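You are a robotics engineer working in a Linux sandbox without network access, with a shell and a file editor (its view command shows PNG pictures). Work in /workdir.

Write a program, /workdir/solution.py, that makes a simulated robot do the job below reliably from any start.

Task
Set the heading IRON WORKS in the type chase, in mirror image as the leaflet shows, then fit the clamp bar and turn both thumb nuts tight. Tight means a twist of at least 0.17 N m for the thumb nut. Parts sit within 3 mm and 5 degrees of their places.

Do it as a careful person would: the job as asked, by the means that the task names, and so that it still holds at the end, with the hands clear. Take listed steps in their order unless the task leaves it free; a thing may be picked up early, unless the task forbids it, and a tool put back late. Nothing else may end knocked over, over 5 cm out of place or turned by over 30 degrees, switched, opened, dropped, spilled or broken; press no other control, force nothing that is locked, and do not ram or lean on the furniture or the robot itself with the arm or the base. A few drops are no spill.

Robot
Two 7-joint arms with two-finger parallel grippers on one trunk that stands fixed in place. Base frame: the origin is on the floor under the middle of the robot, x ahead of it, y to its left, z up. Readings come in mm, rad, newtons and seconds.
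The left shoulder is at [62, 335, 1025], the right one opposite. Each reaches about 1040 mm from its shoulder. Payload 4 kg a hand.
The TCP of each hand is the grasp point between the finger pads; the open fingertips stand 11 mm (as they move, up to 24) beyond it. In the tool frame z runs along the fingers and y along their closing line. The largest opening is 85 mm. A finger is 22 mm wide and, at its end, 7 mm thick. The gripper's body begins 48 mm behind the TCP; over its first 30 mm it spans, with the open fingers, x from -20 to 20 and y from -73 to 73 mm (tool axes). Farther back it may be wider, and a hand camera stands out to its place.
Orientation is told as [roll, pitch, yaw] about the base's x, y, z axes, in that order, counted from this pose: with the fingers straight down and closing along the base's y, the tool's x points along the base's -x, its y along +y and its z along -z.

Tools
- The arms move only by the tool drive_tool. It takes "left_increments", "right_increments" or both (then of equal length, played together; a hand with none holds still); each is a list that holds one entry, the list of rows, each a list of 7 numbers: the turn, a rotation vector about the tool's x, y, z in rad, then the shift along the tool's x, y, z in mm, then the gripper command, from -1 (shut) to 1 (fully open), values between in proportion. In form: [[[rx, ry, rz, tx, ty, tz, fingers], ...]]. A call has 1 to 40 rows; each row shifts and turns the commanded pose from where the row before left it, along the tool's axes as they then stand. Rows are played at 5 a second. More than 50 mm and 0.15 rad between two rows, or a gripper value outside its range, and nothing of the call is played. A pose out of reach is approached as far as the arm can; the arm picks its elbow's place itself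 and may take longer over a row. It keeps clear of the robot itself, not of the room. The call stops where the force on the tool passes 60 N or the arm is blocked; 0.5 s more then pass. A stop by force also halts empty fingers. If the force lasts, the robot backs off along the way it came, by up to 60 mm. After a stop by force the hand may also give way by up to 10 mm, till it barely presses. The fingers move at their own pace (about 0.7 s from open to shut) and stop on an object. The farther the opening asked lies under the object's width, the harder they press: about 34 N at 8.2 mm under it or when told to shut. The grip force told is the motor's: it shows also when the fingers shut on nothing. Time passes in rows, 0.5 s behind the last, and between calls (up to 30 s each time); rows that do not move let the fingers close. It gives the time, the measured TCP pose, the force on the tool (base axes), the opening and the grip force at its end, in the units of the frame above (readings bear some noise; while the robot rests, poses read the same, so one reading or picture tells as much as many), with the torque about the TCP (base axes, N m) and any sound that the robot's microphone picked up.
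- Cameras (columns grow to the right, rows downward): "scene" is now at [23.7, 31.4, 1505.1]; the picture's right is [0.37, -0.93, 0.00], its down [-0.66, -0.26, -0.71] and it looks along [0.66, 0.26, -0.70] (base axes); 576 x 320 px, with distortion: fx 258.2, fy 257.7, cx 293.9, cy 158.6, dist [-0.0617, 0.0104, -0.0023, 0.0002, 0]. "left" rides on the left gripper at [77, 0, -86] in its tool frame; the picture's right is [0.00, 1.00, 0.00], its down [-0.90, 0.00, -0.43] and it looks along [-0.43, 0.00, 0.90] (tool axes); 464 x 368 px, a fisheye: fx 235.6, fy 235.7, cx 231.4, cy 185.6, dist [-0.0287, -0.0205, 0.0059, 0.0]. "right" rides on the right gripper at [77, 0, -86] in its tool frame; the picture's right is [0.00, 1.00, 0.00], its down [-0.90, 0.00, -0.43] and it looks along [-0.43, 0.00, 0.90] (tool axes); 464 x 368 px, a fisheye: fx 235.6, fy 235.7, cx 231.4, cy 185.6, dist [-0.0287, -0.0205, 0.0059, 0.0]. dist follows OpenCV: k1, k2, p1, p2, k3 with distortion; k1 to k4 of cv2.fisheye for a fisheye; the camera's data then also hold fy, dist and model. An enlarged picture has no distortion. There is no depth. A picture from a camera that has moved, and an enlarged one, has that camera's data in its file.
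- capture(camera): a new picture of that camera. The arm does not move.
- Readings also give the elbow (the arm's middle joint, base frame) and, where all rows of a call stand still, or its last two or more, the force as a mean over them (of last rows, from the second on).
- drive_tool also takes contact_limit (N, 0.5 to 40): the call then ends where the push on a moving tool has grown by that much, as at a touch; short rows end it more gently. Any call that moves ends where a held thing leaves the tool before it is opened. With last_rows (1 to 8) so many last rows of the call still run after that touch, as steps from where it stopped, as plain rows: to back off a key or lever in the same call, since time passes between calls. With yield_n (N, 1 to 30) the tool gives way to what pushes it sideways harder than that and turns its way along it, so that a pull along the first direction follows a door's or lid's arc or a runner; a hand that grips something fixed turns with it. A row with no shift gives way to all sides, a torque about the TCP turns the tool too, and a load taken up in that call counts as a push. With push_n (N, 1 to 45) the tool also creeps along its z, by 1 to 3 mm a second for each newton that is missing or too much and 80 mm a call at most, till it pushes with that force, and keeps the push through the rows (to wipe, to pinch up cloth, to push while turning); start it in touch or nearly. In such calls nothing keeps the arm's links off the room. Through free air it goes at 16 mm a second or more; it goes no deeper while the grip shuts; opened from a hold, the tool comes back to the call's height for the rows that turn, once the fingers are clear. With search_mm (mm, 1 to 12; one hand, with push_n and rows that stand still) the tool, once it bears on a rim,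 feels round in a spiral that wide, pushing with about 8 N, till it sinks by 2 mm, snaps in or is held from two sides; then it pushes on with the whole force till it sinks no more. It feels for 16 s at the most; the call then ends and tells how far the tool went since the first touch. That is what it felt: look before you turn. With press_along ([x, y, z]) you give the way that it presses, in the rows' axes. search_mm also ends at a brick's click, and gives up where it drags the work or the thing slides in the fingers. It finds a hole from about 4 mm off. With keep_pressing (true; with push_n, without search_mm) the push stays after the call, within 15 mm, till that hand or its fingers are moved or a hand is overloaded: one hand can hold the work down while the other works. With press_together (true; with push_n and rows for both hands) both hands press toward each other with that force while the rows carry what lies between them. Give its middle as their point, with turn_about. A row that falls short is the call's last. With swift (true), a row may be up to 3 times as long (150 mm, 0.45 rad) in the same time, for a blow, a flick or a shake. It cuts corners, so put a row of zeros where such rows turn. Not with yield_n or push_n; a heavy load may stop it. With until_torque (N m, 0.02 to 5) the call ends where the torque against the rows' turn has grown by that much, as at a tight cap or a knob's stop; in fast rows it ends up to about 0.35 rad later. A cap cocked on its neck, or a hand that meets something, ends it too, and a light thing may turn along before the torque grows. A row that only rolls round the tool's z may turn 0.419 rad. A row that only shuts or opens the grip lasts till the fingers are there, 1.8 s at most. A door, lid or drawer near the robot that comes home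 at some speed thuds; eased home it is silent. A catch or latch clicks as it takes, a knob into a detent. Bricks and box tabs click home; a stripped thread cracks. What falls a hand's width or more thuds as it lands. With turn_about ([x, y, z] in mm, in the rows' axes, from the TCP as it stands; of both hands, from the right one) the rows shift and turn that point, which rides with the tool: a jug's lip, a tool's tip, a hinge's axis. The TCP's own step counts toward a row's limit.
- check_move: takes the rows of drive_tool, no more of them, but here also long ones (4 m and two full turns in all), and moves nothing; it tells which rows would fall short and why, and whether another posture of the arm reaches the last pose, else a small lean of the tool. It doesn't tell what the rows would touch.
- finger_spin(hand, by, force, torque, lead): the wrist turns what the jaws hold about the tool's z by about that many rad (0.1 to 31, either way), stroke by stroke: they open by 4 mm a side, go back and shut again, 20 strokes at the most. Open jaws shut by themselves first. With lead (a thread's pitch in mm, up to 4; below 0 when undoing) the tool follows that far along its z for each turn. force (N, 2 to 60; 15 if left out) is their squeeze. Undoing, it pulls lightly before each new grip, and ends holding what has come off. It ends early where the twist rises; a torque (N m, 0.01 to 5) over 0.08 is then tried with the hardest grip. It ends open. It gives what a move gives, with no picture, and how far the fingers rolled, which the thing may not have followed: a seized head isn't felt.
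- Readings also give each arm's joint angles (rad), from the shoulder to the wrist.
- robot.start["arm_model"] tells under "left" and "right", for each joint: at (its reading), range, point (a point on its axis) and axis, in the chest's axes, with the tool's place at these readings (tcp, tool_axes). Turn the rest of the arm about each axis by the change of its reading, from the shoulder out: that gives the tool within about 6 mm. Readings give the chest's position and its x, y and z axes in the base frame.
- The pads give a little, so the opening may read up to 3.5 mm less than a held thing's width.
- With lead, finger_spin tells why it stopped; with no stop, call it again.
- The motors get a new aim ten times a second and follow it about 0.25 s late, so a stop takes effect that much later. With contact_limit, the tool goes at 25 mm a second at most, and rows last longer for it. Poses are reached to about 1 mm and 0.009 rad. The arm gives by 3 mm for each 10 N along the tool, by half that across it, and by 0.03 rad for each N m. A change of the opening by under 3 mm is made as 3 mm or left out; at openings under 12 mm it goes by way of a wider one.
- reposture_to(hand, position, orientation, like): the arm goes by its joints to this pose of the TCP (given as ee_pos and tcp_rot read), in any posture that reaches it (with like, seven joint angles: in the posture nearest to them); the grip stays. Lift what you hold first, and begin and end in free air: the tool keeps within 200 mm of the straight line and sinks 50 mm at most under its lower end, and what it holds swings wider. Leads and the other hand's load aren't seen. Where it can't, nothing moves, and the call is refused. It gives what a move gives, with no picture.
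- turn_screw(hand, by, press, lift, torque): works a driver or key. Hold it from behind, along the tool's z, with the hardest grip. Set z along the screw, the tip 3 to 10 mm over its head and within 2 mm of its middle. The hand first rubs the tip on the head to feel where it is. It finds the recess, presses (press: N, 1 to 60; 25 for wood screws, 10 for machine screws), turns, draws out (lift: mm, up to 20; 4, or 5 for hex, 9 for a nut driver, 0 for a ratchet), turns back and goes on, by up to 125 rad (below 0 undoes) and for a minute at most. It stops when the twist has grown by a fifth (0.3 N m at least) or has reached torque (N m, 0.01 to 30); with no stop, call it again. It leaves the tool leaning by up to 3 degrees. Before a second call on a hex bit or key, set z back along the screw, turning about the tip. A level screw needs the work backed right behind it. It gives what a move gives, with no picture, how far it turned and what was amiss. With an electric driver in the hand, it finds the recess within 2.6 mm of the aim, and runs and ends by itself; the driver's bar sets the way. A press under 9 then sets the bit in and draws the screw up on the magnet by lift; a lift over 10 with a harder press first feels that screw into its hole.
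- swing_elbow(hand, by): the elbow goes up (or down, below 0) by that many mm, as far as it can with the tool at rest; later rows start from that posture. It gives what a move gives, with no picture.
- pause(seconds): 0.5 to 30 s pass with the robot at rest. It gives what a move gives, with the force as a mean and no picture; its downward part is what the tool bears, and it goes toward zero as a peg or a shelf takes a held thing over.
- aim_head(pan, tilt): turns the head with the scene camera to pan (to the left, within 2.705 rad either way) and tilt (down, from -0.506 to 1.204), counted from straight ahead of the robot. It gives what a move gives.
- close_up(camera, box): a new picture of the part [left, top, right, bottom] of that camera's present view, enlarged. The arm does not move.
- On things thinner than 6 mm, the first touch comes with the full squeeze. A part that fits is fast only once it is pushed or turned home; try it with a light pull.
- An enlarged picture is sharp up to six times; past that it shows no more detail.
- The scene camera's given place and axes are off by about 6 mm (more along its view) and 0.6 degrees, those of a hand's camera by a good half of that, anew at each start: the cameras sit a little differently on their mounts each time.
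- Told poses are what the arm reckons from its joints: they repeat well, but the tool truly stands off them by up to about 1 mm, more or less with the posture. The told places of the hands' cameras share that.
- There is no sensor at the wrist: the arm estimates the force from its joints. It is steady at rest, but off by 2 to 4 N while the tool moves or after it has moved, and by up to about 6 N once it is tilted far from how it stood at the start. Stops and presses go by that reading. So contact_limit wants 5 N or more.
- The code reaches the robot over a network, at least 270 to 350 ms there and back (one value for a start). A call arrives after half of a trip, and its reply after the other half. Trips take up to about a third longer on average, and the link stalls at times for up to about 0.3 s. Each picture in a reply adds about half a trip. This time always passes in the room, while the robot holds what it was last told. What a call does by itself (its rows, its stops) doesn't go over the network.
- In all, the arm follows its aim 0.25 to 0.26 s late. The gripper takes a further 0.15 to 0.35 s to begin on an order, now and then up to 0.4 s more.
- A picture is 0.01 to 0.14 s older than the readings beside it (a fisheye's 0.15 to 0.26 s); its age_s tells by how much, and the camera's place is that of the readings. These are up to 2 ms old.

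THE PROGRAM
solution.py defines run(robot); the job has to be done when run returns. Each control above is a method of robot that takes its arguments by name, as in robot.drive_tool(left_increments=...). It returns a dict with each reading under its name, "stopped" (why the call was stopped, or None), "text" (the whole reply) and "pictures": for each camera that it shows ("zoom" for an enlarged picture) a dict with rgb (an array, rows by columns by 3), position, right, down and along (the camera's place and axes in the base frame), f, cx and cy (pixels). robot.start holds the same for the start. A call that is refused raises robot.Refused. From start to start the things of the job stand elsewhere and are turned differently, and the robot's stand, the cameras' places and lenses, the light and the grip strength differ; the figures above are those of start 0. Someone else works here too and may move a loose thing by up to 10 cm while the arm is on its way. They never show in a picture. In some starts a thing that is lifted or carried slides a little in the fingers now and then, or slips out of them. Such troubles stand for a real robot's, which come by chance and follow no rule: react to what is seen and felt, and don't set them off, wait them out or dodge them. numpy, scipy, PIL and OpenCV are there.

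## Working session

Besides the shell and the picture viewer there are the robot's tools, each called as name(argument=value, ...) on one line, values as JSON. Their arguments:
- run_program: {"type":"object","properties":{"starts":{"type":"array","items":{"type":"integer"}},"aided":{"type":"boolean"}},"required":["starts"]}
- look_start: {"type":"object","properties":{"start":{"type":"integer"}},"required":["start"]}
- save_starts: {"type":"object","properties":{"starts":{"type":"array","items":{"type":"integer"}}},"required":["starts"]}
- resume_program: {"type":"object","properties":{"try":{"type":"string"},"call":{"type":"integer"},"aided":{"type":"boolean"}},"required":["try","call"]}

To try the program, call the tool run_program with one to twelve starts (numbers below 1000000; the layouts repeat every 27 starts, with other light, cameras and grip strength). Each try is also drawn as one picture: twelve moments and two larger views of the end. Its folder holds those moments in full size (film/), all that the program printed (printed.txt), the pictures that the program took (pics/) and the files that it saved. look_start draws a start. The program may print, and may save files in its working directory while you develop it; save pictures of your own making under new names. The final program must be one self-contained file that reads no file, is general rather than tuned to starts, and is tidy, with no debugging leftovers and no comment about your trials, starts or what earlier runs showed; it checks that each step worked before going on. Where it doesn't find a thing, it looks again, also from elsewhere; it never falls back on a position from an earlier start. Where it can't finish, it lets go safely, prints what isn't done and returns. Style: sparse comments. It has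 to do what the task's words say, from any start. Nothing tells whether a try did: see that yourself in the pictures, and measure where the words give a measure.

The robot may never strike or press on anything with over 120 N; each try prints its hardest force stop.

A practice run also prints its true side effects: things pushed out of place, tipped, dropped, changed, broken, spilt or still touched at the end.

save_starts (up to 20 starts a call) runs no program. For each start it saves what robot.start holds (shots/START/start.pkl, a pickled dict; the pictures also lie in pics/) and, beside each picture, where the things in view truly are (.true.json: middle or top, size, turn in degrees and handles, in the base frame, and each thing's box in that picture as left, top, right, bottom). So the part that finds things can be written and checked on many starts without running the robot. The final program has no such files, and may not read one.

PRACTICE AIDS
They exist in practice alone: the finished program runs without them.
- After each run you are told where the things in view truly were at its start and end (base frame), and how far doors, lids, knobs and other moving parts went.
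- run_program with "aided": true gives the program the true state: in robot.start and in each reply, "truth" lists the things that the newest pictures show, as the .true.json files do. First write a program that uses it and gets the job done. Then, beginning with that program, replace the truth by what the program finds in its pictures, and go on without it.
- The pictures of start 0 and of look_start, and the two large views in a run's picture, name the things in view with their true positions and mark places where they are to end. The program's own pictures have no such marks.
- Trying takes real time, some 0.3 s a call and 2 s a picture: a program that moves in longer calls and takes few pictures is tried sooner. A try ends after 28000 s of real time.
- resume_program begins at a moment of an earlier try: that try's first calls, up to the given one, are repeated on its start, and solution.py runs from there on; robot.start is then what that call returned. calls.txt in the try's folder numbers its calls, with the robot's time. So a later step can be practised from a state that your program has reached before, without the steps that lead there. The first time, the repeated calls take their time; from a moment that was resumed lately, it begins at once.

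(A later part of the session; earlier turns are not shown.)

View /tmp/a.png

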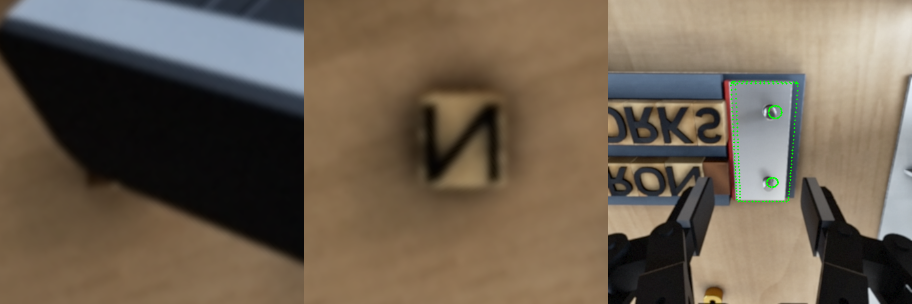

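```bash
cd /workdir && wc -l src/*.py && cat src/a_geom.py src/b_vision.py
```

```text
  302 src/a_geom.py
  543 src/b_vision.py
  158 src/c_arm.py
  274 src/d_job.py
  288 src/e_hands.py
  323 src/f_job.py
 1888 total
"""Sets IRON WORKS in the type chase, fits the clamp bar and tightens both thumb nuts."""
import functools
import itertools
import re

import cv2
import numpy as np
from numpy.lib.stride_tricks import sliding_window_view
from numpy.linalg import inv, norm
from scipy import ndimage, sparse

PI = np.pi
EX, EY, EZ = np.eye(3)


# ---------------------------------------------------------------- poses (4 x 4, mm)

def rotation(vector):
    return cv2.Rodrigues(np.array(vector, float))[0]


def rotation_vector(matrix):
    return cv2.Rodrigues(np.array(matrix[:3, :3], float))[0].ravel()


def frame(position=(0, 0, 0), turn=(0, 0, 0)):
    pose = np.eye(4)
    pose[:3, :3] = rotation(turn)
    pose[:3, 3] = position
    return pose


def flat(x=0.0, y=0.0, z=0.0, yaw=0.0):
    return frame((x, y, z), (0, 0, yaw))


def nudge(v):
    """A small motion: a shift in mm, then a turn in hundredths of a radian."""
    return frame(v[:3], np.asarray(v[3:6]) / 100)


def shifted(pose, offset):
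    return frame(offset) @ pose


def raised(pose, height):
    return shifted(pose, (0, 0, height))


def apply(pose, points):
    return np.asarray(points, float) @ pose[:3, :3].T + pose[:3, 3]


def righting(direction):
    """The shortest turn that makes a direction point up."""
    axis = np.cross(direction, EZ)
    return frame(turn=(axis / norm(axis) if norm(axis) > 1e-6 else EX) * np.arctan2(norm(axis), direction[2]))


def yaw_of(pose):
    return np.arctan2(pose[1, 0], pose[0, 0])


def tilt_of(pose):
    return np.arccos(np.clip(pose[2, 2], -1, 1))


def wrap(angle, period=2 * PI):
    return (angle + period / 2) % period - period / 2


def apart(a, b):
    return norm(a[:2, 3] - b[:2, 3])


def corners(box):
    return np.array(list(itertools.product(*zip(*box))), float)


def box_distance(points, box):
    return norm(np.maximum(0, np.maximum(np.subtract(box[0], points), points - np.array(box[1]))), axis=-1)


# ---------------------------------------------------------------- the parts

# Chase frame: on the table under its middle, x toward the end wall, y toward the first line.
FLOOR, RAIL_TOP, WALL, RAIL_END = 10.0, 20.0, 86.0, -40.4
RAIL_IN, RAIL_OUT, LINE_Y = 7.4, 37.6, 22.5
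STUD_X, STUD_Y, STUD_TOP, PITCH = -74.0, 30.0, 30.0, 1.25
HOLE_X = -8.0
LINES = ((LINE_Y, ("spacer", "I", "R", "O", "N", "spacer")), (-LINE_Y, ("W", "O", "R", "K", "S")))
WIDTHS = dict(I=13, R=22, O=26, N=28, W=36, K=24, S=20, E=18, M=32)
BODY, RELIEF = 20.0, 3.0
EITHER, BOTH, OUTLINE = 0, 1, 2


def arc(x, y, a, b, start, end, grow=0.0, power=2.0):
    t = np.radians(np.linspace(start, end, int(abs(end - start) / 12) + 2))
    c, s = (np.sign(v) * abs(v) ** (2 / power) for v in (np.cos(t), np.sin(t)))
    normal = np.stack([b * np.cos(t), a * np.sin(t)], 1)
    return list(np.stack([x + a * c, y + b * s], 1) + grow * normal / norm(normal, axis=1)[:, None])


def glyph_outlines():
    """The mirrored letters from above: outer contours anticlockwise, counters clockwise."""
    def half_turned(points):
        return points + [(-x, -y) for x, y in points]

    def mirrored(points):
        return points + [(-x, y) for x, y in points[::-1]]

    spine = arc(0, 5.4, 6.3, 5.4, -90, 160, 2.2) + arc(0, 5.4, 6.3, 5.4, 160, -90, -2.2)[:-1]
    return dict(
        I=[half_turned([(2.2, -13), (2.2, 13)])],
        R=[[(5.1, -13), (9.5, -13), (9.5, 13)] + arc(-1.1, 5, 8, 8, 90, 248)
           + [(-9.5, -13), (-4.4, -13), (0.8, -3), (5.1, -3)],
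           [(5.1, 8.6), (5.1, 1.4)] + arc(-1.1, 5, 3.6, 3.6, 270, 90)],
        O=[arc(0, 0, 11.5, 13, 0, 360, power=2.5)[1:], arc(0, 0, 7.1, 8.6, 360, 0, power=2.9)[1:]],
        N=[half_turned([(-12.5, -13), (-7.4, -13), (8.1, 6.6), (8.1, -13), (12.5, -13)])],
        W=[mirrored([(0.01, 4.9), (4.9, -13), (9.6, -13), (16.3, 13), (11.7, 13), (7.2, -4.3), (2.3, 13)])],
        K=[[(6.1, -13), (10.5, -13), (10.5, 13), (6.1, 13), (6.1, 2.1), (-3.9, 13), (-9.8, 13), (-0.2, 1.3),
            (-10.1, -13), (-4.6, -13), (3, -2.3), (6.1, -5.3)]],
        S=[half_turned(spine)],
        E=[[(-7.5, -13), (7.5, -13), (7.5, 13), (-7.5, 13), (-7.5, 8.6), (3.1, 8.6), (3.1, 2.2), (-5.3, 2.2),
            (-5.3, -2.2), (3.1, -2.2), (3.1, -8.6), (-7.5, -8.6)]],
        M=[mirrored([(2, -13), (10.1, 5.1), (10.1, -13), (14.5, -13), (14.5, 13), (8.8, 13), (0.01, -6.4)])])


class Shape:
    """Edge samples of a rigid part, each with the normals of the two faces that meet there."""

    def __init__(self, size, period=2 * PI):
        self.size = np.array(size, float)
        self.period = period
        self.box = (self.size * [-0.5, -0.5, 0], self.size * [0.5, 0.5, 1])
        self.solids = []
        self.samples = np.zeros((0, 14))

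    def edge(self, a, b, face1, face2, rule=EITHER, weight=1.0, step=2.0):
        a, b = np.array(a, float), np.array(b, float)
        length = norm(b - a)
        n = max(1, round(length / step))
        if length > 0.3:
            rest = [*(b - a) / length, *face1, *face2, rule, weight]
            self.samples = np.vstack([self.samples] + [[*(a + (b - a) * (i + 0.5) / n), *rest] for i in range(n)])

    def prism(self, contour, bottom, top, rule=EITHER, weight=1.0, step=2.0):
        for a, b in zip(contour, np.roll(contour, -1, 0)):
            side = np.array([b[1] - a[1], a[0] - b[0], 0]) / max(norm(np.subtract(a, b)), 1e-6)
            if top is not None:
                self.edge((*a, top), (*b, top), EZ, side, rule, weight, step)
            if bottom is not None:
                self.edge((*a, bottom), (*b, bottom), side, side, BOTH, weight, step)

    def cuboid(self, low, high, weight=1.0, step=2.0):
        ends = np.array([low, high], float)
        for k, i, j in itertools.product(range(3), (0, 1), (0, 1)):
            u, v = (k + 1) % 3, (k + 2) % 3
            line = ends.copy()
            line[:, u], line[:, v] = ends[i, u], ends[j, v]
            self.edge(*line, np.eye(3)[u] * (2 * i - 1), np.eye(3)[v] * (2 * j - 1), EITHER, weight, step)
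        self.solids.append((low, high))


def chase_shape():
    chase = Shape((200, 110, RAIL_TOP))
    top, lip, plate = RAIL_TOP, RAIL_TOP - 1.7, FLOOR - 1.6

    def edge(*args):
        chase.edge(*args, step=3.0)

    for s in (1, -1):
        edge((-100, 55 * s, 0), (100, 55 * s, 0), s * EY, s * EY, BOTH)
        edge((-100, 54.9 * s, plate), (RAIL_END, 54.9 * s, plate), EZ, s * EY)
        edge((RAIL_END, 54.9 * s, top), (100, 54.9 * s, top), EZ, s * EY)
        for y, side in ((RAIL_IN, s), (RAIL_OUT, -s)):
            slope = (EZ + side * EY) / np.sqrt(2)
            edge((RAIL_END, s * y, lip), (WALL, s * y, lip), slope, side * EY)
            edge((RAIL_END, s * y - 1.7 * side, top), (WALL, s * y - 1.7 * side, top), EZ, slope, EITHER, 0.3)
        for y0, y1 in ((0, 5.5), (40, 54)):
            edge((RAIL_END, s * y0, top), (RAIL_END, s * y1, top), EZ, -EX)
            edge((RAIL_END, s * y0, plate), (RAIL_END, s * y1, plate), EZ, -EX, BOTH, 0.5)
        edge((WALL - 0.5, s * 9, lip), (WALL - 0.5, s * 36, lip), (EZ - EX) / np.sqrt(2), -EX)
        edge((WALL + 1.4, s * 9, top), (WALL + 1.4, s * 36, top), EZ, (EZ - EX) / np.sqrt(2), EITHER, 0.5)
        edge((100 * s, -55, 0), (100 * s, 55, 0), s * EX, s * EX, BOTH)
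        chase.prism(arc(STUD_X, s * STUD_Y, 3, 3, 0, 360)[::2], None, STUD_TOP, EITHER, 0.3)
        chase.solids += [((RAIL_END, s * 46.4 - 8.6, 0), (100, s * 46.4 + 8.6, lip)),
                         ((STUD_X - 4, s * STUD_Y - 4, 0), (STUD_X + 4, s * STUD_Y + 4, STUD_TOP))]
    edge((-99.7, -55, plate), (-99.7, 55, plate), EZ, -EX)
    edge((99.9, -55, top), (99.9, 55, top), EZ, EX)
    chase.solids += [((-100, -55, 0), (100, 55, plate)), ((WALL, -55, 0), (100, 55, lip)),
                     ((RAIL_END, -RAIL_IN, 0), (100, RAIL_IN, lip))]
    return chase


def make_shapes():
    shapes = dict(chase=chase_shape(), spacer=Shape((19.5, 30, 19), PI), bar=Shape((46, 100, 10)),
                  nut=Shape((24, 24, 12), PI / 18))
    for letter, contours in GLYPHS.items():
        half = WIDTHS[letter] / 2
        block = shapes[letter] = Shape((2 * half, 30, BODY), PI if letter in "IONS" else 2 * PI)
        block.cuboid((0.1 - half, -14.9, 0), (half - 0.1, 14.9, BODY), 0.25)
        for contour in contours:
            block.prism(np.array(contour), BODY, BODY + RELIEF, OUTLINE, step=1.5)
    shapes["spacer"].cuboid((-9.6, -14.8, 0), (9.6, 14.8, 19), step=1.5)
    bar, nut = shapes["bar"], shapes["nut"]
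    bar.cuboid((-22.8, -49.7, 0), (22.8, 49.7, 10), step=3.0)
    bar.edge((19.8, -50, 10), (19.8, 50, 10), EZ, EZ, step=3.0)
    for s in (1, -1):
        bar.prism(arc(HOLE_X, s * STUD_Y, 4.7, 4.7, 360, 0), None, 10, weight=1.5)
    nut.prism(arc(0, 0, 11.1, 11.1, 0, 360), None, 12)
    nut.prism(arc(0, 0, 4.15, 4.15, 360, 0), None, 12)
    nut.prism(arc(0, 0, 11.6, 11.6, 0, 360), 0.7, None, weight=0.5)
    nut.solids.append(((-9, -9, 0), (9, 9, 12)))
    return shapes


GLYPHS = glyph_outlines()
SHAPES = make_shapes()


def height_of(kind):
    return STUD_TOP if kind == "chase" else SHAPES[kind].size[2] + RELIEF * (kind in GLYPHS)


def bounds(kind):
    low, high = SHAPES[kind].box
    return low, np.array([high[0], high[1], height_of(kind)])


def centre_of(kind):
    return flat(z=SHAPES[kind].size[2] / 2)


def lowest(kind, pose):
    return apply(pose, corners(bounds(kind)))[:, 2].min()


class Part:
    def __init__(self, kind, pose, score=1.0):
        self.kind, self.pose, self.score = kind, pose, score
        self.shape = SHAPES[kind]

    @property
    def centre(self):
        return (self.pose @ centre_of(self.kind))[:3, 3]

    @property
    def upright(self):
        return tilt_of(self.pose) < 0.05

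    @property
    def solid(self):
        return self.pose, bounds(self.kind)


# ---------------------------------------------------------------- the hand

# Hand frame: at the TCP, z toward the wrist, y along the closing line, the camera on the side of -x.
TOOL_AXES = np.array([-1.0, 1.0, -1.0])
MOUNT = np.array([[0, 0.90283, 0.43, -77], [1, 0, 0, 0], [0, 0.43, -0.90283, 86.5], [0, 0, 0, 1.0]])
OPEN = 85.0


def fingertip(opening):
    """How far the fingertips stand beyond the TCP."""
    return np.sqrt(57.0 ** 2 - (opening / 2 - 5.3) ** 2) - 32.4


def both_sides(box):
    (x0, y0, z0), (x1, y1, z1) = box
    return [box, ((x0, -y1, z0), (x1, -y0, z1))]


def gripper_boxes(opening):
    y, z = opening / 2, -fingertip(opening)
    return (both_sides(((-11, y, z), (11, y + 7, z + 37)))
            + both_sides(((-7.5, y + 7, z + 6.5), (7.5, y + 13.5, z + 45)))
            + both_sides(((-18, min(y, 17), z + 39), (18, y + 40, 70))) + [((-20, -73, 48), (20, 73, 75))])


@functools.cache
def hand_points(opening):
    """Points on the undersides of the fingers, the gripper's body, the camera and the wrist."""
    boxes = gripper_boxes(opening) + [((-103, -25, 74), (55, 25, 120))]
    boxes += [((-45, -45, z), (45, 45, z + 80)) for z in (150, 230)]
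    return np.array([(x, y, low[2]) for low, high in boxes for x in np.linspace(low[0], high[0], 7)
                     for y in np.linspace(low[1], high[1], 3 if high[1] - low[1] < 10 else 6)])


def pad_shape(opening):
    """The light side faces of the finger pads."""
    pads = Shape((1, 1, 1))
    y, z = opening / 2, -fingertip(opening)
    for s in (1, -1):
        for d in (1.6, 6.8):
            pads.edge((-11, s * (y + d), z + 5), (-11, s * (y + d), z + 34), -EX, -EX)
        for d in (1.8, 36.0):
            pads.edge((-11, s * (y + 2.3), z + d), (-11, s * (y + 6.1), z + d), -EX, -EX, step=0.6)
    return pads


# ---------------------------------------------------------------- pictures

class View:
    """An enlarged picture from a hand camera. arm.lens is that camera's offset from its told place."""

    def __init__(self, picture, arm):
        self.rgb = picture["rgb"].astype(np.float32)
        self.smooth = cv2.GaussianBlur(self.rgb, (0, 0), 0.7)
        self.K = np.array([[picture["f"], 0, picture["cx"]], [0, picture["f"], picture["cy"]], [0, 0, 1]])
        self.told = frame(picture["position"])
        u, _, v = np.linalg.svd(np.stack([picture[k] for k in ("right", "down", "along")], 1))
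        self.told[:3, :3] = u @ v
        self.hand = self.told @ inv(MOUNT)
        self.arm, self.opening = arm, arm.opening
        self.wood = wood_colour(self.smooth)

    @property
    def camera(self):
        return self.told @ nudge(self.arm.lens)

    def pixels(self, points):
        q = points @ self.K.T
        return q[:, :2] / np.maximum(q[:, 2:], 1e-3)

    def gripper(self):
        return [(self.hand, box) for box in gripper_boxes(self.opening)]

    def plan(self, plane, half, cover=(), step=1.0):
        """The picture as laid flat on a plane, and where that plane is in view."""
        to_camera = inv(self.camera)
        local = to_camera @ plane
        warp = self.K @ local[:3, [0, 1, 3]] @ np.array([[step, 0, -half], [0, step, -half], [0, 0, 1]])
        seen = np.ones(self.rgb.shape[:2], np.uint8)
        for pose, box in self.gripper() + list(cover):
            outline = cv2.convexHull(self.pixels(apply(to_camera @ pose, corners(box))).astype(np.int32))
            cv2.fillConvexPoly(seen, outline, 0)
        size = (int(2 * half / step) + 1,) * 2
        blur = cv2.GaussianBlur(self.rgb, (0, 0), max(0.4, 0.4 * step * self.K[0, 0] / abs(local[2, 3])))
        image = cv2.warpPerspective(blur, warp, size, flags=cv2.INTER_LINEAR | cv2.WARP_INVERSE_MAP,
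                                    borderMode=cv2.BORDER_REPLICATE)
        seen = cv2.warpPerspective(cv2.erode(seen, np.ones((3, 3))), warp, size,
                                   flags=cv2.INTER_NEAREST | cv2.WARP_INVERSE_MAP)
        rows, columns = np.indices(size)
        return image, (seen > 0) & (warp[2, 0] * columns + warp[2, 1] * rows + warp[2, 2] > 0)


def hues(rgb):
    log = np.log(rgb + 10)
    return log[..., 0] - log[..., 1], log[..., 1] - log[..., 2]


def wood_colour(rgb):
    pixels = rgb[::4, ::4].reshape(-1, 3)
    red, yellow = hues(pixels)
    warmth = red + yellow
    bright = pixels[:, 0] > 0.4 * np.percentile(pixels[:, 0], 90)
    return np.median(pixels[bright & (warmth >= 0.7 * np.percentile(warmth[bright], 85))], axis=0)


def features(image, wood):
    """Maps that are near 0 on the table and near 1 on each sort of part."""
    red, yellow = hues(image)
    wood_red, wood_yellow = hues(wood)
    red, yellow = red - wood_red, yellow - wood_yellow
    warm = np.clip(image[..., 0] - 0.8 * image[..., 2], 0, None) / (wood[0] - 0.8 * wood[2])
    cold = np.clip(-(red + yellow) / max(wood_red + wood_yellow, 0.3), -0.2, 1.3)
    return dict(ink=-np.log(warm + 0.35), cold=cold, red=np.clip(red / 0.25, -0.3, 1.2),
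                yellow=np.clip((yellow - red) / 0.5, -0.3, 1.2), wood=(cold < 0.55) & (warm > 0.12))
< truncated lines 379-559 >
...(n / self.weight.sum(1)[:, None] / 0.4 - 1, 0, 1)
        best = {}
        for i, j in enumerate(score.argmax(1)):
            kind, yaw = self.labels[i]
            if kind not in best or score[i, j] > best[kind][0]:
                at = centre + np.array(divmod(j, 2 * search + 1))[::-1] - search
                best[kind] = (score[i, j], cross[i, j] / pattern_variance[i, j], kind, yaw, at)
        return sorted(best.values(), key=lambda hit: -hit[0])


def letter_templates():
    labels = [(k, yaw) for k in GLYPHS for yaw in np.arange(0, SHAPES[k].period - 0.01, PI / 30)]
    return Templates(labels, [draw(GLYPHS[k], yaw, 24) for k, yaw in labels],
                     [draw([footprint(k, 3 if k == "I" else 1.5)], yaw, 24) for k, yaw in labels])


def silhouette_templates(kind, slant, step):
    """slant: how far the foot of a part appears from its top, per mm of height."""
    size = SHAPES[kind].size
    half = step * np.ceil((norm(size[:2]) / 2 + norm(slant) * size[2] + 5 * step) / step)
    if kind == "nut":
        ring = draw([arc(0, 0, 11.2, 11.2, 0, 360), arc(0, 0, 4.2, 4.2, 360, 0)], 0, half)
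        return Templates([(kind, 0)], [ring], [draw([footprint(kind, 4)], 0, half)])
    turns = np.arange(0, PI, PI / (36 if kind == "spacer" else 60))
    patterns, weights = [], []
    for yaw in turns:
        top = footprint(kind) @ rotation((0, 0, yaw))[:2, :2].T
        hull = cv2.convexHull(np.vstack([top, top + slant * size[2]]).astype(np.float32))[:, 0]
        patterns.append(draw([hull], 0, half, step))
        weights.append(cv2.dilate(patterns[-1], cv2.getStructuringElement(cv2.MORPH_ELLIPSE, (11, 11))))
        if kind == "chase":
            weights[-1] -= draw([footprint(kind, -14)], yaw, half, step)
    return Templates([(kind, yaw) for yaw in turns], patterns, weights, step)


LETTERS = letter_templates()
# kind: feature, map step, least correlation, least contrast
LOOKS = dict(spacer=("red", 1.0, 0.6, 0.3), nut=("yellow", 1.0, 0.55, 0.25), bar=("cold", 2.0, 0.65, 0.4),
             chase=("cold", 4.0, 0.7, 0.5), letter=("ink", 1.0, 0.62, 0.2))


def peaks_of(response, least, spacing):
    top = (response == ndimage.maximum_filter(response, spacing)) & (response > least)
    return sorted(np.argwhere(top)[:, ::-1].astype(float), key=lambda p: -response[int(p[1]), int(p[0])])


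def find(view, sort, around, radius, cover=(), table=None, spread=ON_TABLE):
    """Upright parts of one sort within radius of a pose on the plane that they stand on, best first."""
    name, step, least, contrast = LOOKS[sort]
    size = SHAPES["W" if sort == "letter" else sort].size
    top = size[2] + (RELIEF / 2 if sort == "letter" else 0)
    half = step * np.ceil((radius + norm(size[:2]) / 2 + 25) / step)
    plane = around @ flat(z=top)
    image, seen = view.plan(plane, half, cover, step)
    maps = features(image, view.wood)
    feature = maps[name]

    def mean(values, sigma):
        return (cv2.GaussianBlur((values * seen).astype(np.float32), (0, 0), sigma / step)
                / (cv2.GaussianBlur(seen.astype(np.float32), (0, 0), sigma / step) + 0.05))

    if sort == "letter":
        response, floor = mean(feature - mean(feature, 16), 5), 0.05
    elif sort == "chase":
        filled = ndimage.grey_closing(feature, 9)
        response, floor = mean(filled, 35) - 0.5 * mean(filled, 90), 0.2
    else:
        response, floor = mean(feature, size[0] / 4), 0.7 * contrast
    among_wood = mean(maps["wood"], max(18, size[0])) > 0.35
    eye = (inv(plane) @ view.camera)[:3, 3]
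    parts = []
    for peak in peaks_of(response * among_wood * seen, floor, int(max(13, size[0] / 2) / step))[:40]:
        spot = peak * step - half
        if norm(spot) > radius + size[0] / 3 or (table and not table.margin(apply(around, (*spot, 0)))):
            continue
        templates = LETTERS if sort == "letter" else silhouette_templates(
            sort, (eye[:2] - spot) / (eye[2] + size[2]), step)
        hits = templates.match(feature, seen, peak, 8 if sort in ("letter", "spacer", "nut") else 10)
        options = []
        for score, strength, kind, yaw, at in hits[:3]:
            if score > max(least, hits[0][0] - 0.1) and strength > contrast:
                guess = around @ flat(*(at * step - half), 0, yaw)
                if sort == "bar":
                    turns, how = [PI * reversed_bar(view, guess)], dict(starts=guesses((0, 1.5, 3), range(-4, 5, 2)))
                else:
                    turns, how = [0, PI] if sort == "chase" else [0], dict(reaches=(1.5 * step,) * 2 + REACHES[1:])
                fits = [refine([view], SHAPES[kind], guess @ flat(yaw=turn), spread, cover, **how) for turn in turns]
                options += [Part(kind, pose, (score + quality) / 2) for pose, quality in fits]
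        parts += sorted(options, key=lambda part: -part.score)[:1]
    return distinct([part for part in parts if sort != "letter" or inked(view, part)])


def ink_levels(view, kind, pose):
    """How dark a letter's face is, and how much darker the letter itself."""
    image, _ = view.plan(pose @ flat(z=BODY + 2), 20)
    ink = features(image, view.wood)["ink"]
    glyph = draw(GLYPHS[kind], 0, 20)
    face = ink[(draw([footprint(kind, -0.5)], 0, 20) > 0.5) & (cv2.dilate(glyph, np.ones((3, 3))) < 0.3)].mean()
    return face, ink[glyph > 0.9].mean() - face


def inked(view, part):
    """Tells a letter on a light face from a shadow of much the same shape."""
    face, contrast = ink_levels(view, part.kind, part.pose)
    return face < (0.03 if part.kind == "I" else 0.3) and contrast > 0.45


def reversed_bar(view, pose):
    """Whether the red edge of a bar lies on the other side than this pose has it."""
    image, seen = view.plan(pose @ flat(z=10), 48)
    red = np.where(seen, hues(image)[0], -1)
    near, far = (red[:, 48 + side * np.arange(16, 28)].max(1) for side in (1, -1))
    return np.percentile(far, 70) > np.percentile(near, 70)


def overlap(a, b):
    def inside(p, q):
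        return box_distance(apply(inv(q.pose), p.centre), q.shape.box) < p.shape.size.min() / 2 - 3
    return inside(a, b) or inside(b, a)


def distinct(parts):
    kept = []
    for part in sorted(parts, key=lambda p: -p.score):
        if not any(overlap(part, other) for other in kept):
            kept.append(part)
    return kept


def sort_of(kind):
    return "letter" if kind in GLYPHS else kind


def edge_maps(view, scale):
    """For eight directions, whether an edge runs that way near each pixel of the shrunken picture."""
    small = cv2.resize(view.smooth, None, fx=2 * scale, fy=2 * scale, interpolation=cv2.INTER_AREA)
    dx, dy = (cv2.Sobel(small, cv2.CV_32F, *order) / 8 for order in ((1, 0), (0, 1)))
    slopes = np.array([norm(dy * np.cos(a) - dx * np.sin(a), axis=2) for a in np.arange(8) * PI / 8])
    slopes /= small.mean(2) + 40
    steepest = slopes.max(0) + 1e-6
    maps = np.clip(steepest / 0.04 - 0.3, 0, 1) * (slopes / steepest) ** 10
    maps = np.array([cv2.resize(cv2.dilate(m.astype(np.float32), np.ones((3, 3))), None, fx=0.5, fy=0.5,
                                interpolation=cv2.INTER_AREA) for m in maps])
    return ndimage.gaussian_filter(maps - 0.5 * maps.mean(0), (0, 0.5, 0.5))


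def orientations(kind):
    ups = np.array([d for d in itertools.product(range(-3, 4), repeat=3) if max(np.abs(d)) == 3], float)
    if kind == "nut":
        ups = np.array([(np.sin(a), 0, np.cos(a)) for a in np.arange(7) * PI / 12])
    elif kind == "bar":
        ups = np.array([(x, y, 1) for x in np.arange(-5, 6) / 6 for y in np.arange(-4, 5) / 9])
    elif SHAPES[kind].period < 2 * PI:
        ups = ups[ups[:, 1] >= 0]
    turns = np.arange(0, 2 * PI - 0.01, PI / (30 if kind == "bar" else 12))
    return np.array([flat(yaw=turn)[:3, :3] @ righting(up)[:3, :3] for up in ups for turn in turns])


def edge_scores(view, kind, turns, centres):
    """How well the edges of a part match a picture, for each orientation and each of some nearby centres."""
    to_camera = inv(view.camera)
    middle = centres.mean(0)
    uv = view.pixels(apply(to_camera, middle + np.vstack([np.zeros(3), np.eye(3)])))
    scale = apply(to_camera, middle)[2] / view.K[0, 0] / 1.6
    project = scale * (uv[1:] - uv[0]).T @ turns
    s = SHAPES[kind].samples
    eye = view.camera[:3, 3] - middle
    eye = eye / norm(eye) @ turns
    weight = facing(s, eye @ s[:, 6:9].T, eye @ s[:, 9:12].T) * np.where(s[:, 12] == EITHER, 1, 0.4)
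    weight /= weight.sum(1, keepdims=True) + 10
    offset = np.rint(project @ (s[:, :3] - centre_of(kind)[:3, 3]).T).astype(int)
    tangent = project @ s[:, 3:6].T
    direction = np.rint(np.arctan2(tangent[:, 1], tangent[:, 0]) * 8 / PI).astype(int) % 8
    half = abs(offset).max()
    size = 2 * half + 1
    cell = (direction * size + offset[:, 1] + half) * size + offset[:, 0] + half
    used = np.nonzero(weight)
    templates = sparse.csr_matrix((weight[used].astype(np.float32), (used[0], cell[used])), (len(turns), 8 * size ** 2))
    maps = edge_maps(view, scale)
    at = np.rint((view.pixels(apply(to_camera, centres)) + 0.5) * scale - 0.5).astype(int)
    at, back = np.unique(np.clip(at, 0, np.array(maps.shape[:0:-1]) - 1), axis=0, return_inverse=True)
    windows = sliding_window_view(np.pad(maps, ((0, 0), (half, half), (half, half))), (size, size), (1, 2))
    return (templates @ np.moveaxis(windows[:, at[:, 1], at[:, 0]], 1, 3).reshape(-1, len(at)))[:, back.ravel()]


def depth_in(points, solids):
    """How deep each point lies in the solids; below zero, about how far it is from them."""
    depths = []
    for pose, (low, high) in solids:
        local = apply(inv(pose), points)
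        depths.append(np.minimum(local - low, high - local).min(-1))
    return np.max(depths, axis=0)


def find_fallen(views, kind, around, radius, solids):
    """A part that lies in any pose on or among the solids, within radius of a point on the table."""
    size, turns = SHAPES[kind].size, orientations(kind)
    tile = np.mgrid[-19:20:2.0, -19:20:2.0, 4:52:2.5].reshape(3, -1).T
    hits = []
    for offset in np.mgrid[-200:201:40, -200:201:40, 0:1].reshape(3, -1).T:
        if norm(offset) > radius:
            continue
        centres = around + offset + tile
        gap = -depth_in(centres, solids)
        centres = centres[(gap > size.min() / 2 - 3) & (gap < norm(np.sort(size)[:2]) / 2 + 4)]
        if len(centres):
            scores = sum(edge_scores(view, kind, turns, centres) for view in views)
            hits += [(scores[i, j], turns[i], centres[j]) for i, j in enumerate(scores.argmax(1))]
    body = apply(inv(centre_of(kind)), SHAPES[kind].samples[::3, :3])
    tried, found = [], []
    for _, turn, centre in sorted(hits, key=lambda hit: -hit[0])[:3000]:
        if len(tried) < 80 and depth_in(body @ turn.T + centre, solids).max() < 5 and not any(
                norm(centre - c) < 5 and np.trace(turn.T @ t) > 2.85 for t, c in tried):
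            tried.append((turn, centre))
            guess = frame(centre, rotation_vector(turn)) @ inv(centre_of(kind))
            pose, quality = refine(views, SHAPES[kind], guess, ANY_POSE, solids, (3, 2.5) + REACHES)
            sunk = depth_in(apply(pose, SHAPES[kind].samples[:, :3]), solids).max()
            found.append(Part(kind, pose, quality - 0.1 * max(0, sunk - 2, -sunk - 2.5)))
    return sorted(found, key=lambda part: -part.score)


def table_level(views, aims):
    """The height at which neighbouring pictures of the table agree best."""
    def texture(view, plane):
        image, seen = view.plan(plane, 120, step=3.0)
        grey = np.log(image.mean(2) + 20)
        return np.clip(grey - cv2.GaussianBlur(grey, (0, 0), 3), -0.1, 0.1), seen

    def agreement(z):
        total = 0.0
        for i in range(len(views) - 1):
            plane = flat(*(aims[i] + aims[i + 1])[:2] / 2, z)
            (a, seen_a), (b, seen_b) = texture(views[i], plane), texture(views[i + 1], plane)
            a, b = a[seen_a & seen_b], b[seen_a & seen_b]
            total += a @ b / (norm(a) * norm(b) + 1)
        return total

    return max(aims[0][2] + np.arange(-120, 121, 6), key=agreement)


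def calibrate(arm, pad_views, chase_views=(), chase=np.eye(4)):
    """Finds how the camera sits on its mount, and the chase with it."""
    def chase_at(x):
        return chase @ nudge([*x[6:9], 0, 0, x[9]])

    def sight(view):
        return view, SHAPES["chase"], lambda x: inv(view.told @ nudge(x[:6])) @ chase_at(x), view.gripper()

    pads = [(view, pad_shape(view.opening), lambda x: inv(MOUNT @ nudge(x[:6])), []) for view in pad_views]
    starts = itertools.product((-6, -2, 2, 6), (-6, -2, 2, 6), (-8, 0, 8))
    shift, quality = best_fit([(view, shape, lambda x: inv(MOUNT @ frame(x)), []) for view, shape, _, _ in pads],
                              (6, 6, 8), starts, (2.5, 2, 1.5, 1), (1, 0.7, 0.6))
    x = np.pad(shift, (0, 7))
    if chase_views:
        sights = [sight(view) for view in chase_views]
        spread = np.array([5, 5, 6, 0.6, 0.6, 0.6, 8, 8, 10, 5])
        starts = [x + np.pad(guess, (6, 1)) for guess in itertools.product((-4, 0, 4), repeat=3)]
        x, quality = best_fit(pads + sights, spread, starts, (3, 2.5, 2, 1.5, 1), (1.5, 1, 1, 0.7, 0.6, 0.6))
    arm.lens = x[:6]
    return chase_at(x), quality


class Table:
    """Where the table top is bare or holds only parts, and how far that is from what stands behind it."""
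    STEP, HALF = 4.0, 700.0

    def __init__(self, views, middle, chase):
        self.middle = middle
        wood = False
        for view in views:
            image, seen = view.plan(middle, self.HALF, step=self.STEP)
            maps = features(image, view.wood)
            wood = wood | (seen & maps["wood"] & (maps["cold"] < 0.3))
        top = cv2.morphologyEx(wood.astype(np.uint8), cv2.MORPH_OPEN, np.ones((3, 3)))
        cv2.fillConvexPoly(top, self.cells(apply(chase, np.pad(footprint("chase", 8), ((0, 0), (0, 1))))), 1)
        labels = ndimage.label(top)[0]
        top = (labels == labels[tuple(self.cells(chase[:3, 3])[::-1])]).astype(np.uint8)
        top = ndimage.binary_fill_holes(cv2.morphologyEx(top, cv2.MORPH_CLOSE, np.ones((13, 13))))
        self.inside = ndimage.distance_transform_edt(top) * self.STEP
        behind = ~top & np.maximum.accumulate(top, axis=1)
        self.room = (ndimage.distance_transform_edt(~behind) - ndimage.distance_transform_edt(behind)) * self.STEP

    def cells(self, points):
        at = (np.asarray(points)[..., :2] - self.middle[:2, 3] + self.HALF) / self.STEP
        return np.clip(np.rint(at), 0, 2 * self.HALF / self.STEP).astype(np.int32)

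    def margin(self, points):
        return self.inside[tuple(self.cells(points).T[::-1])]

    def room_at(self, points):
        """Leaflet stands recede from their feet, so there is more room higher up."""
        recess = np.interp(points[:, 2] - self.middle[2, 3], (0, 160, 285, 330), (0, 40, 40, 400))
        return self.room[tuple(self.cells(points).T[::-1])] + recess
```

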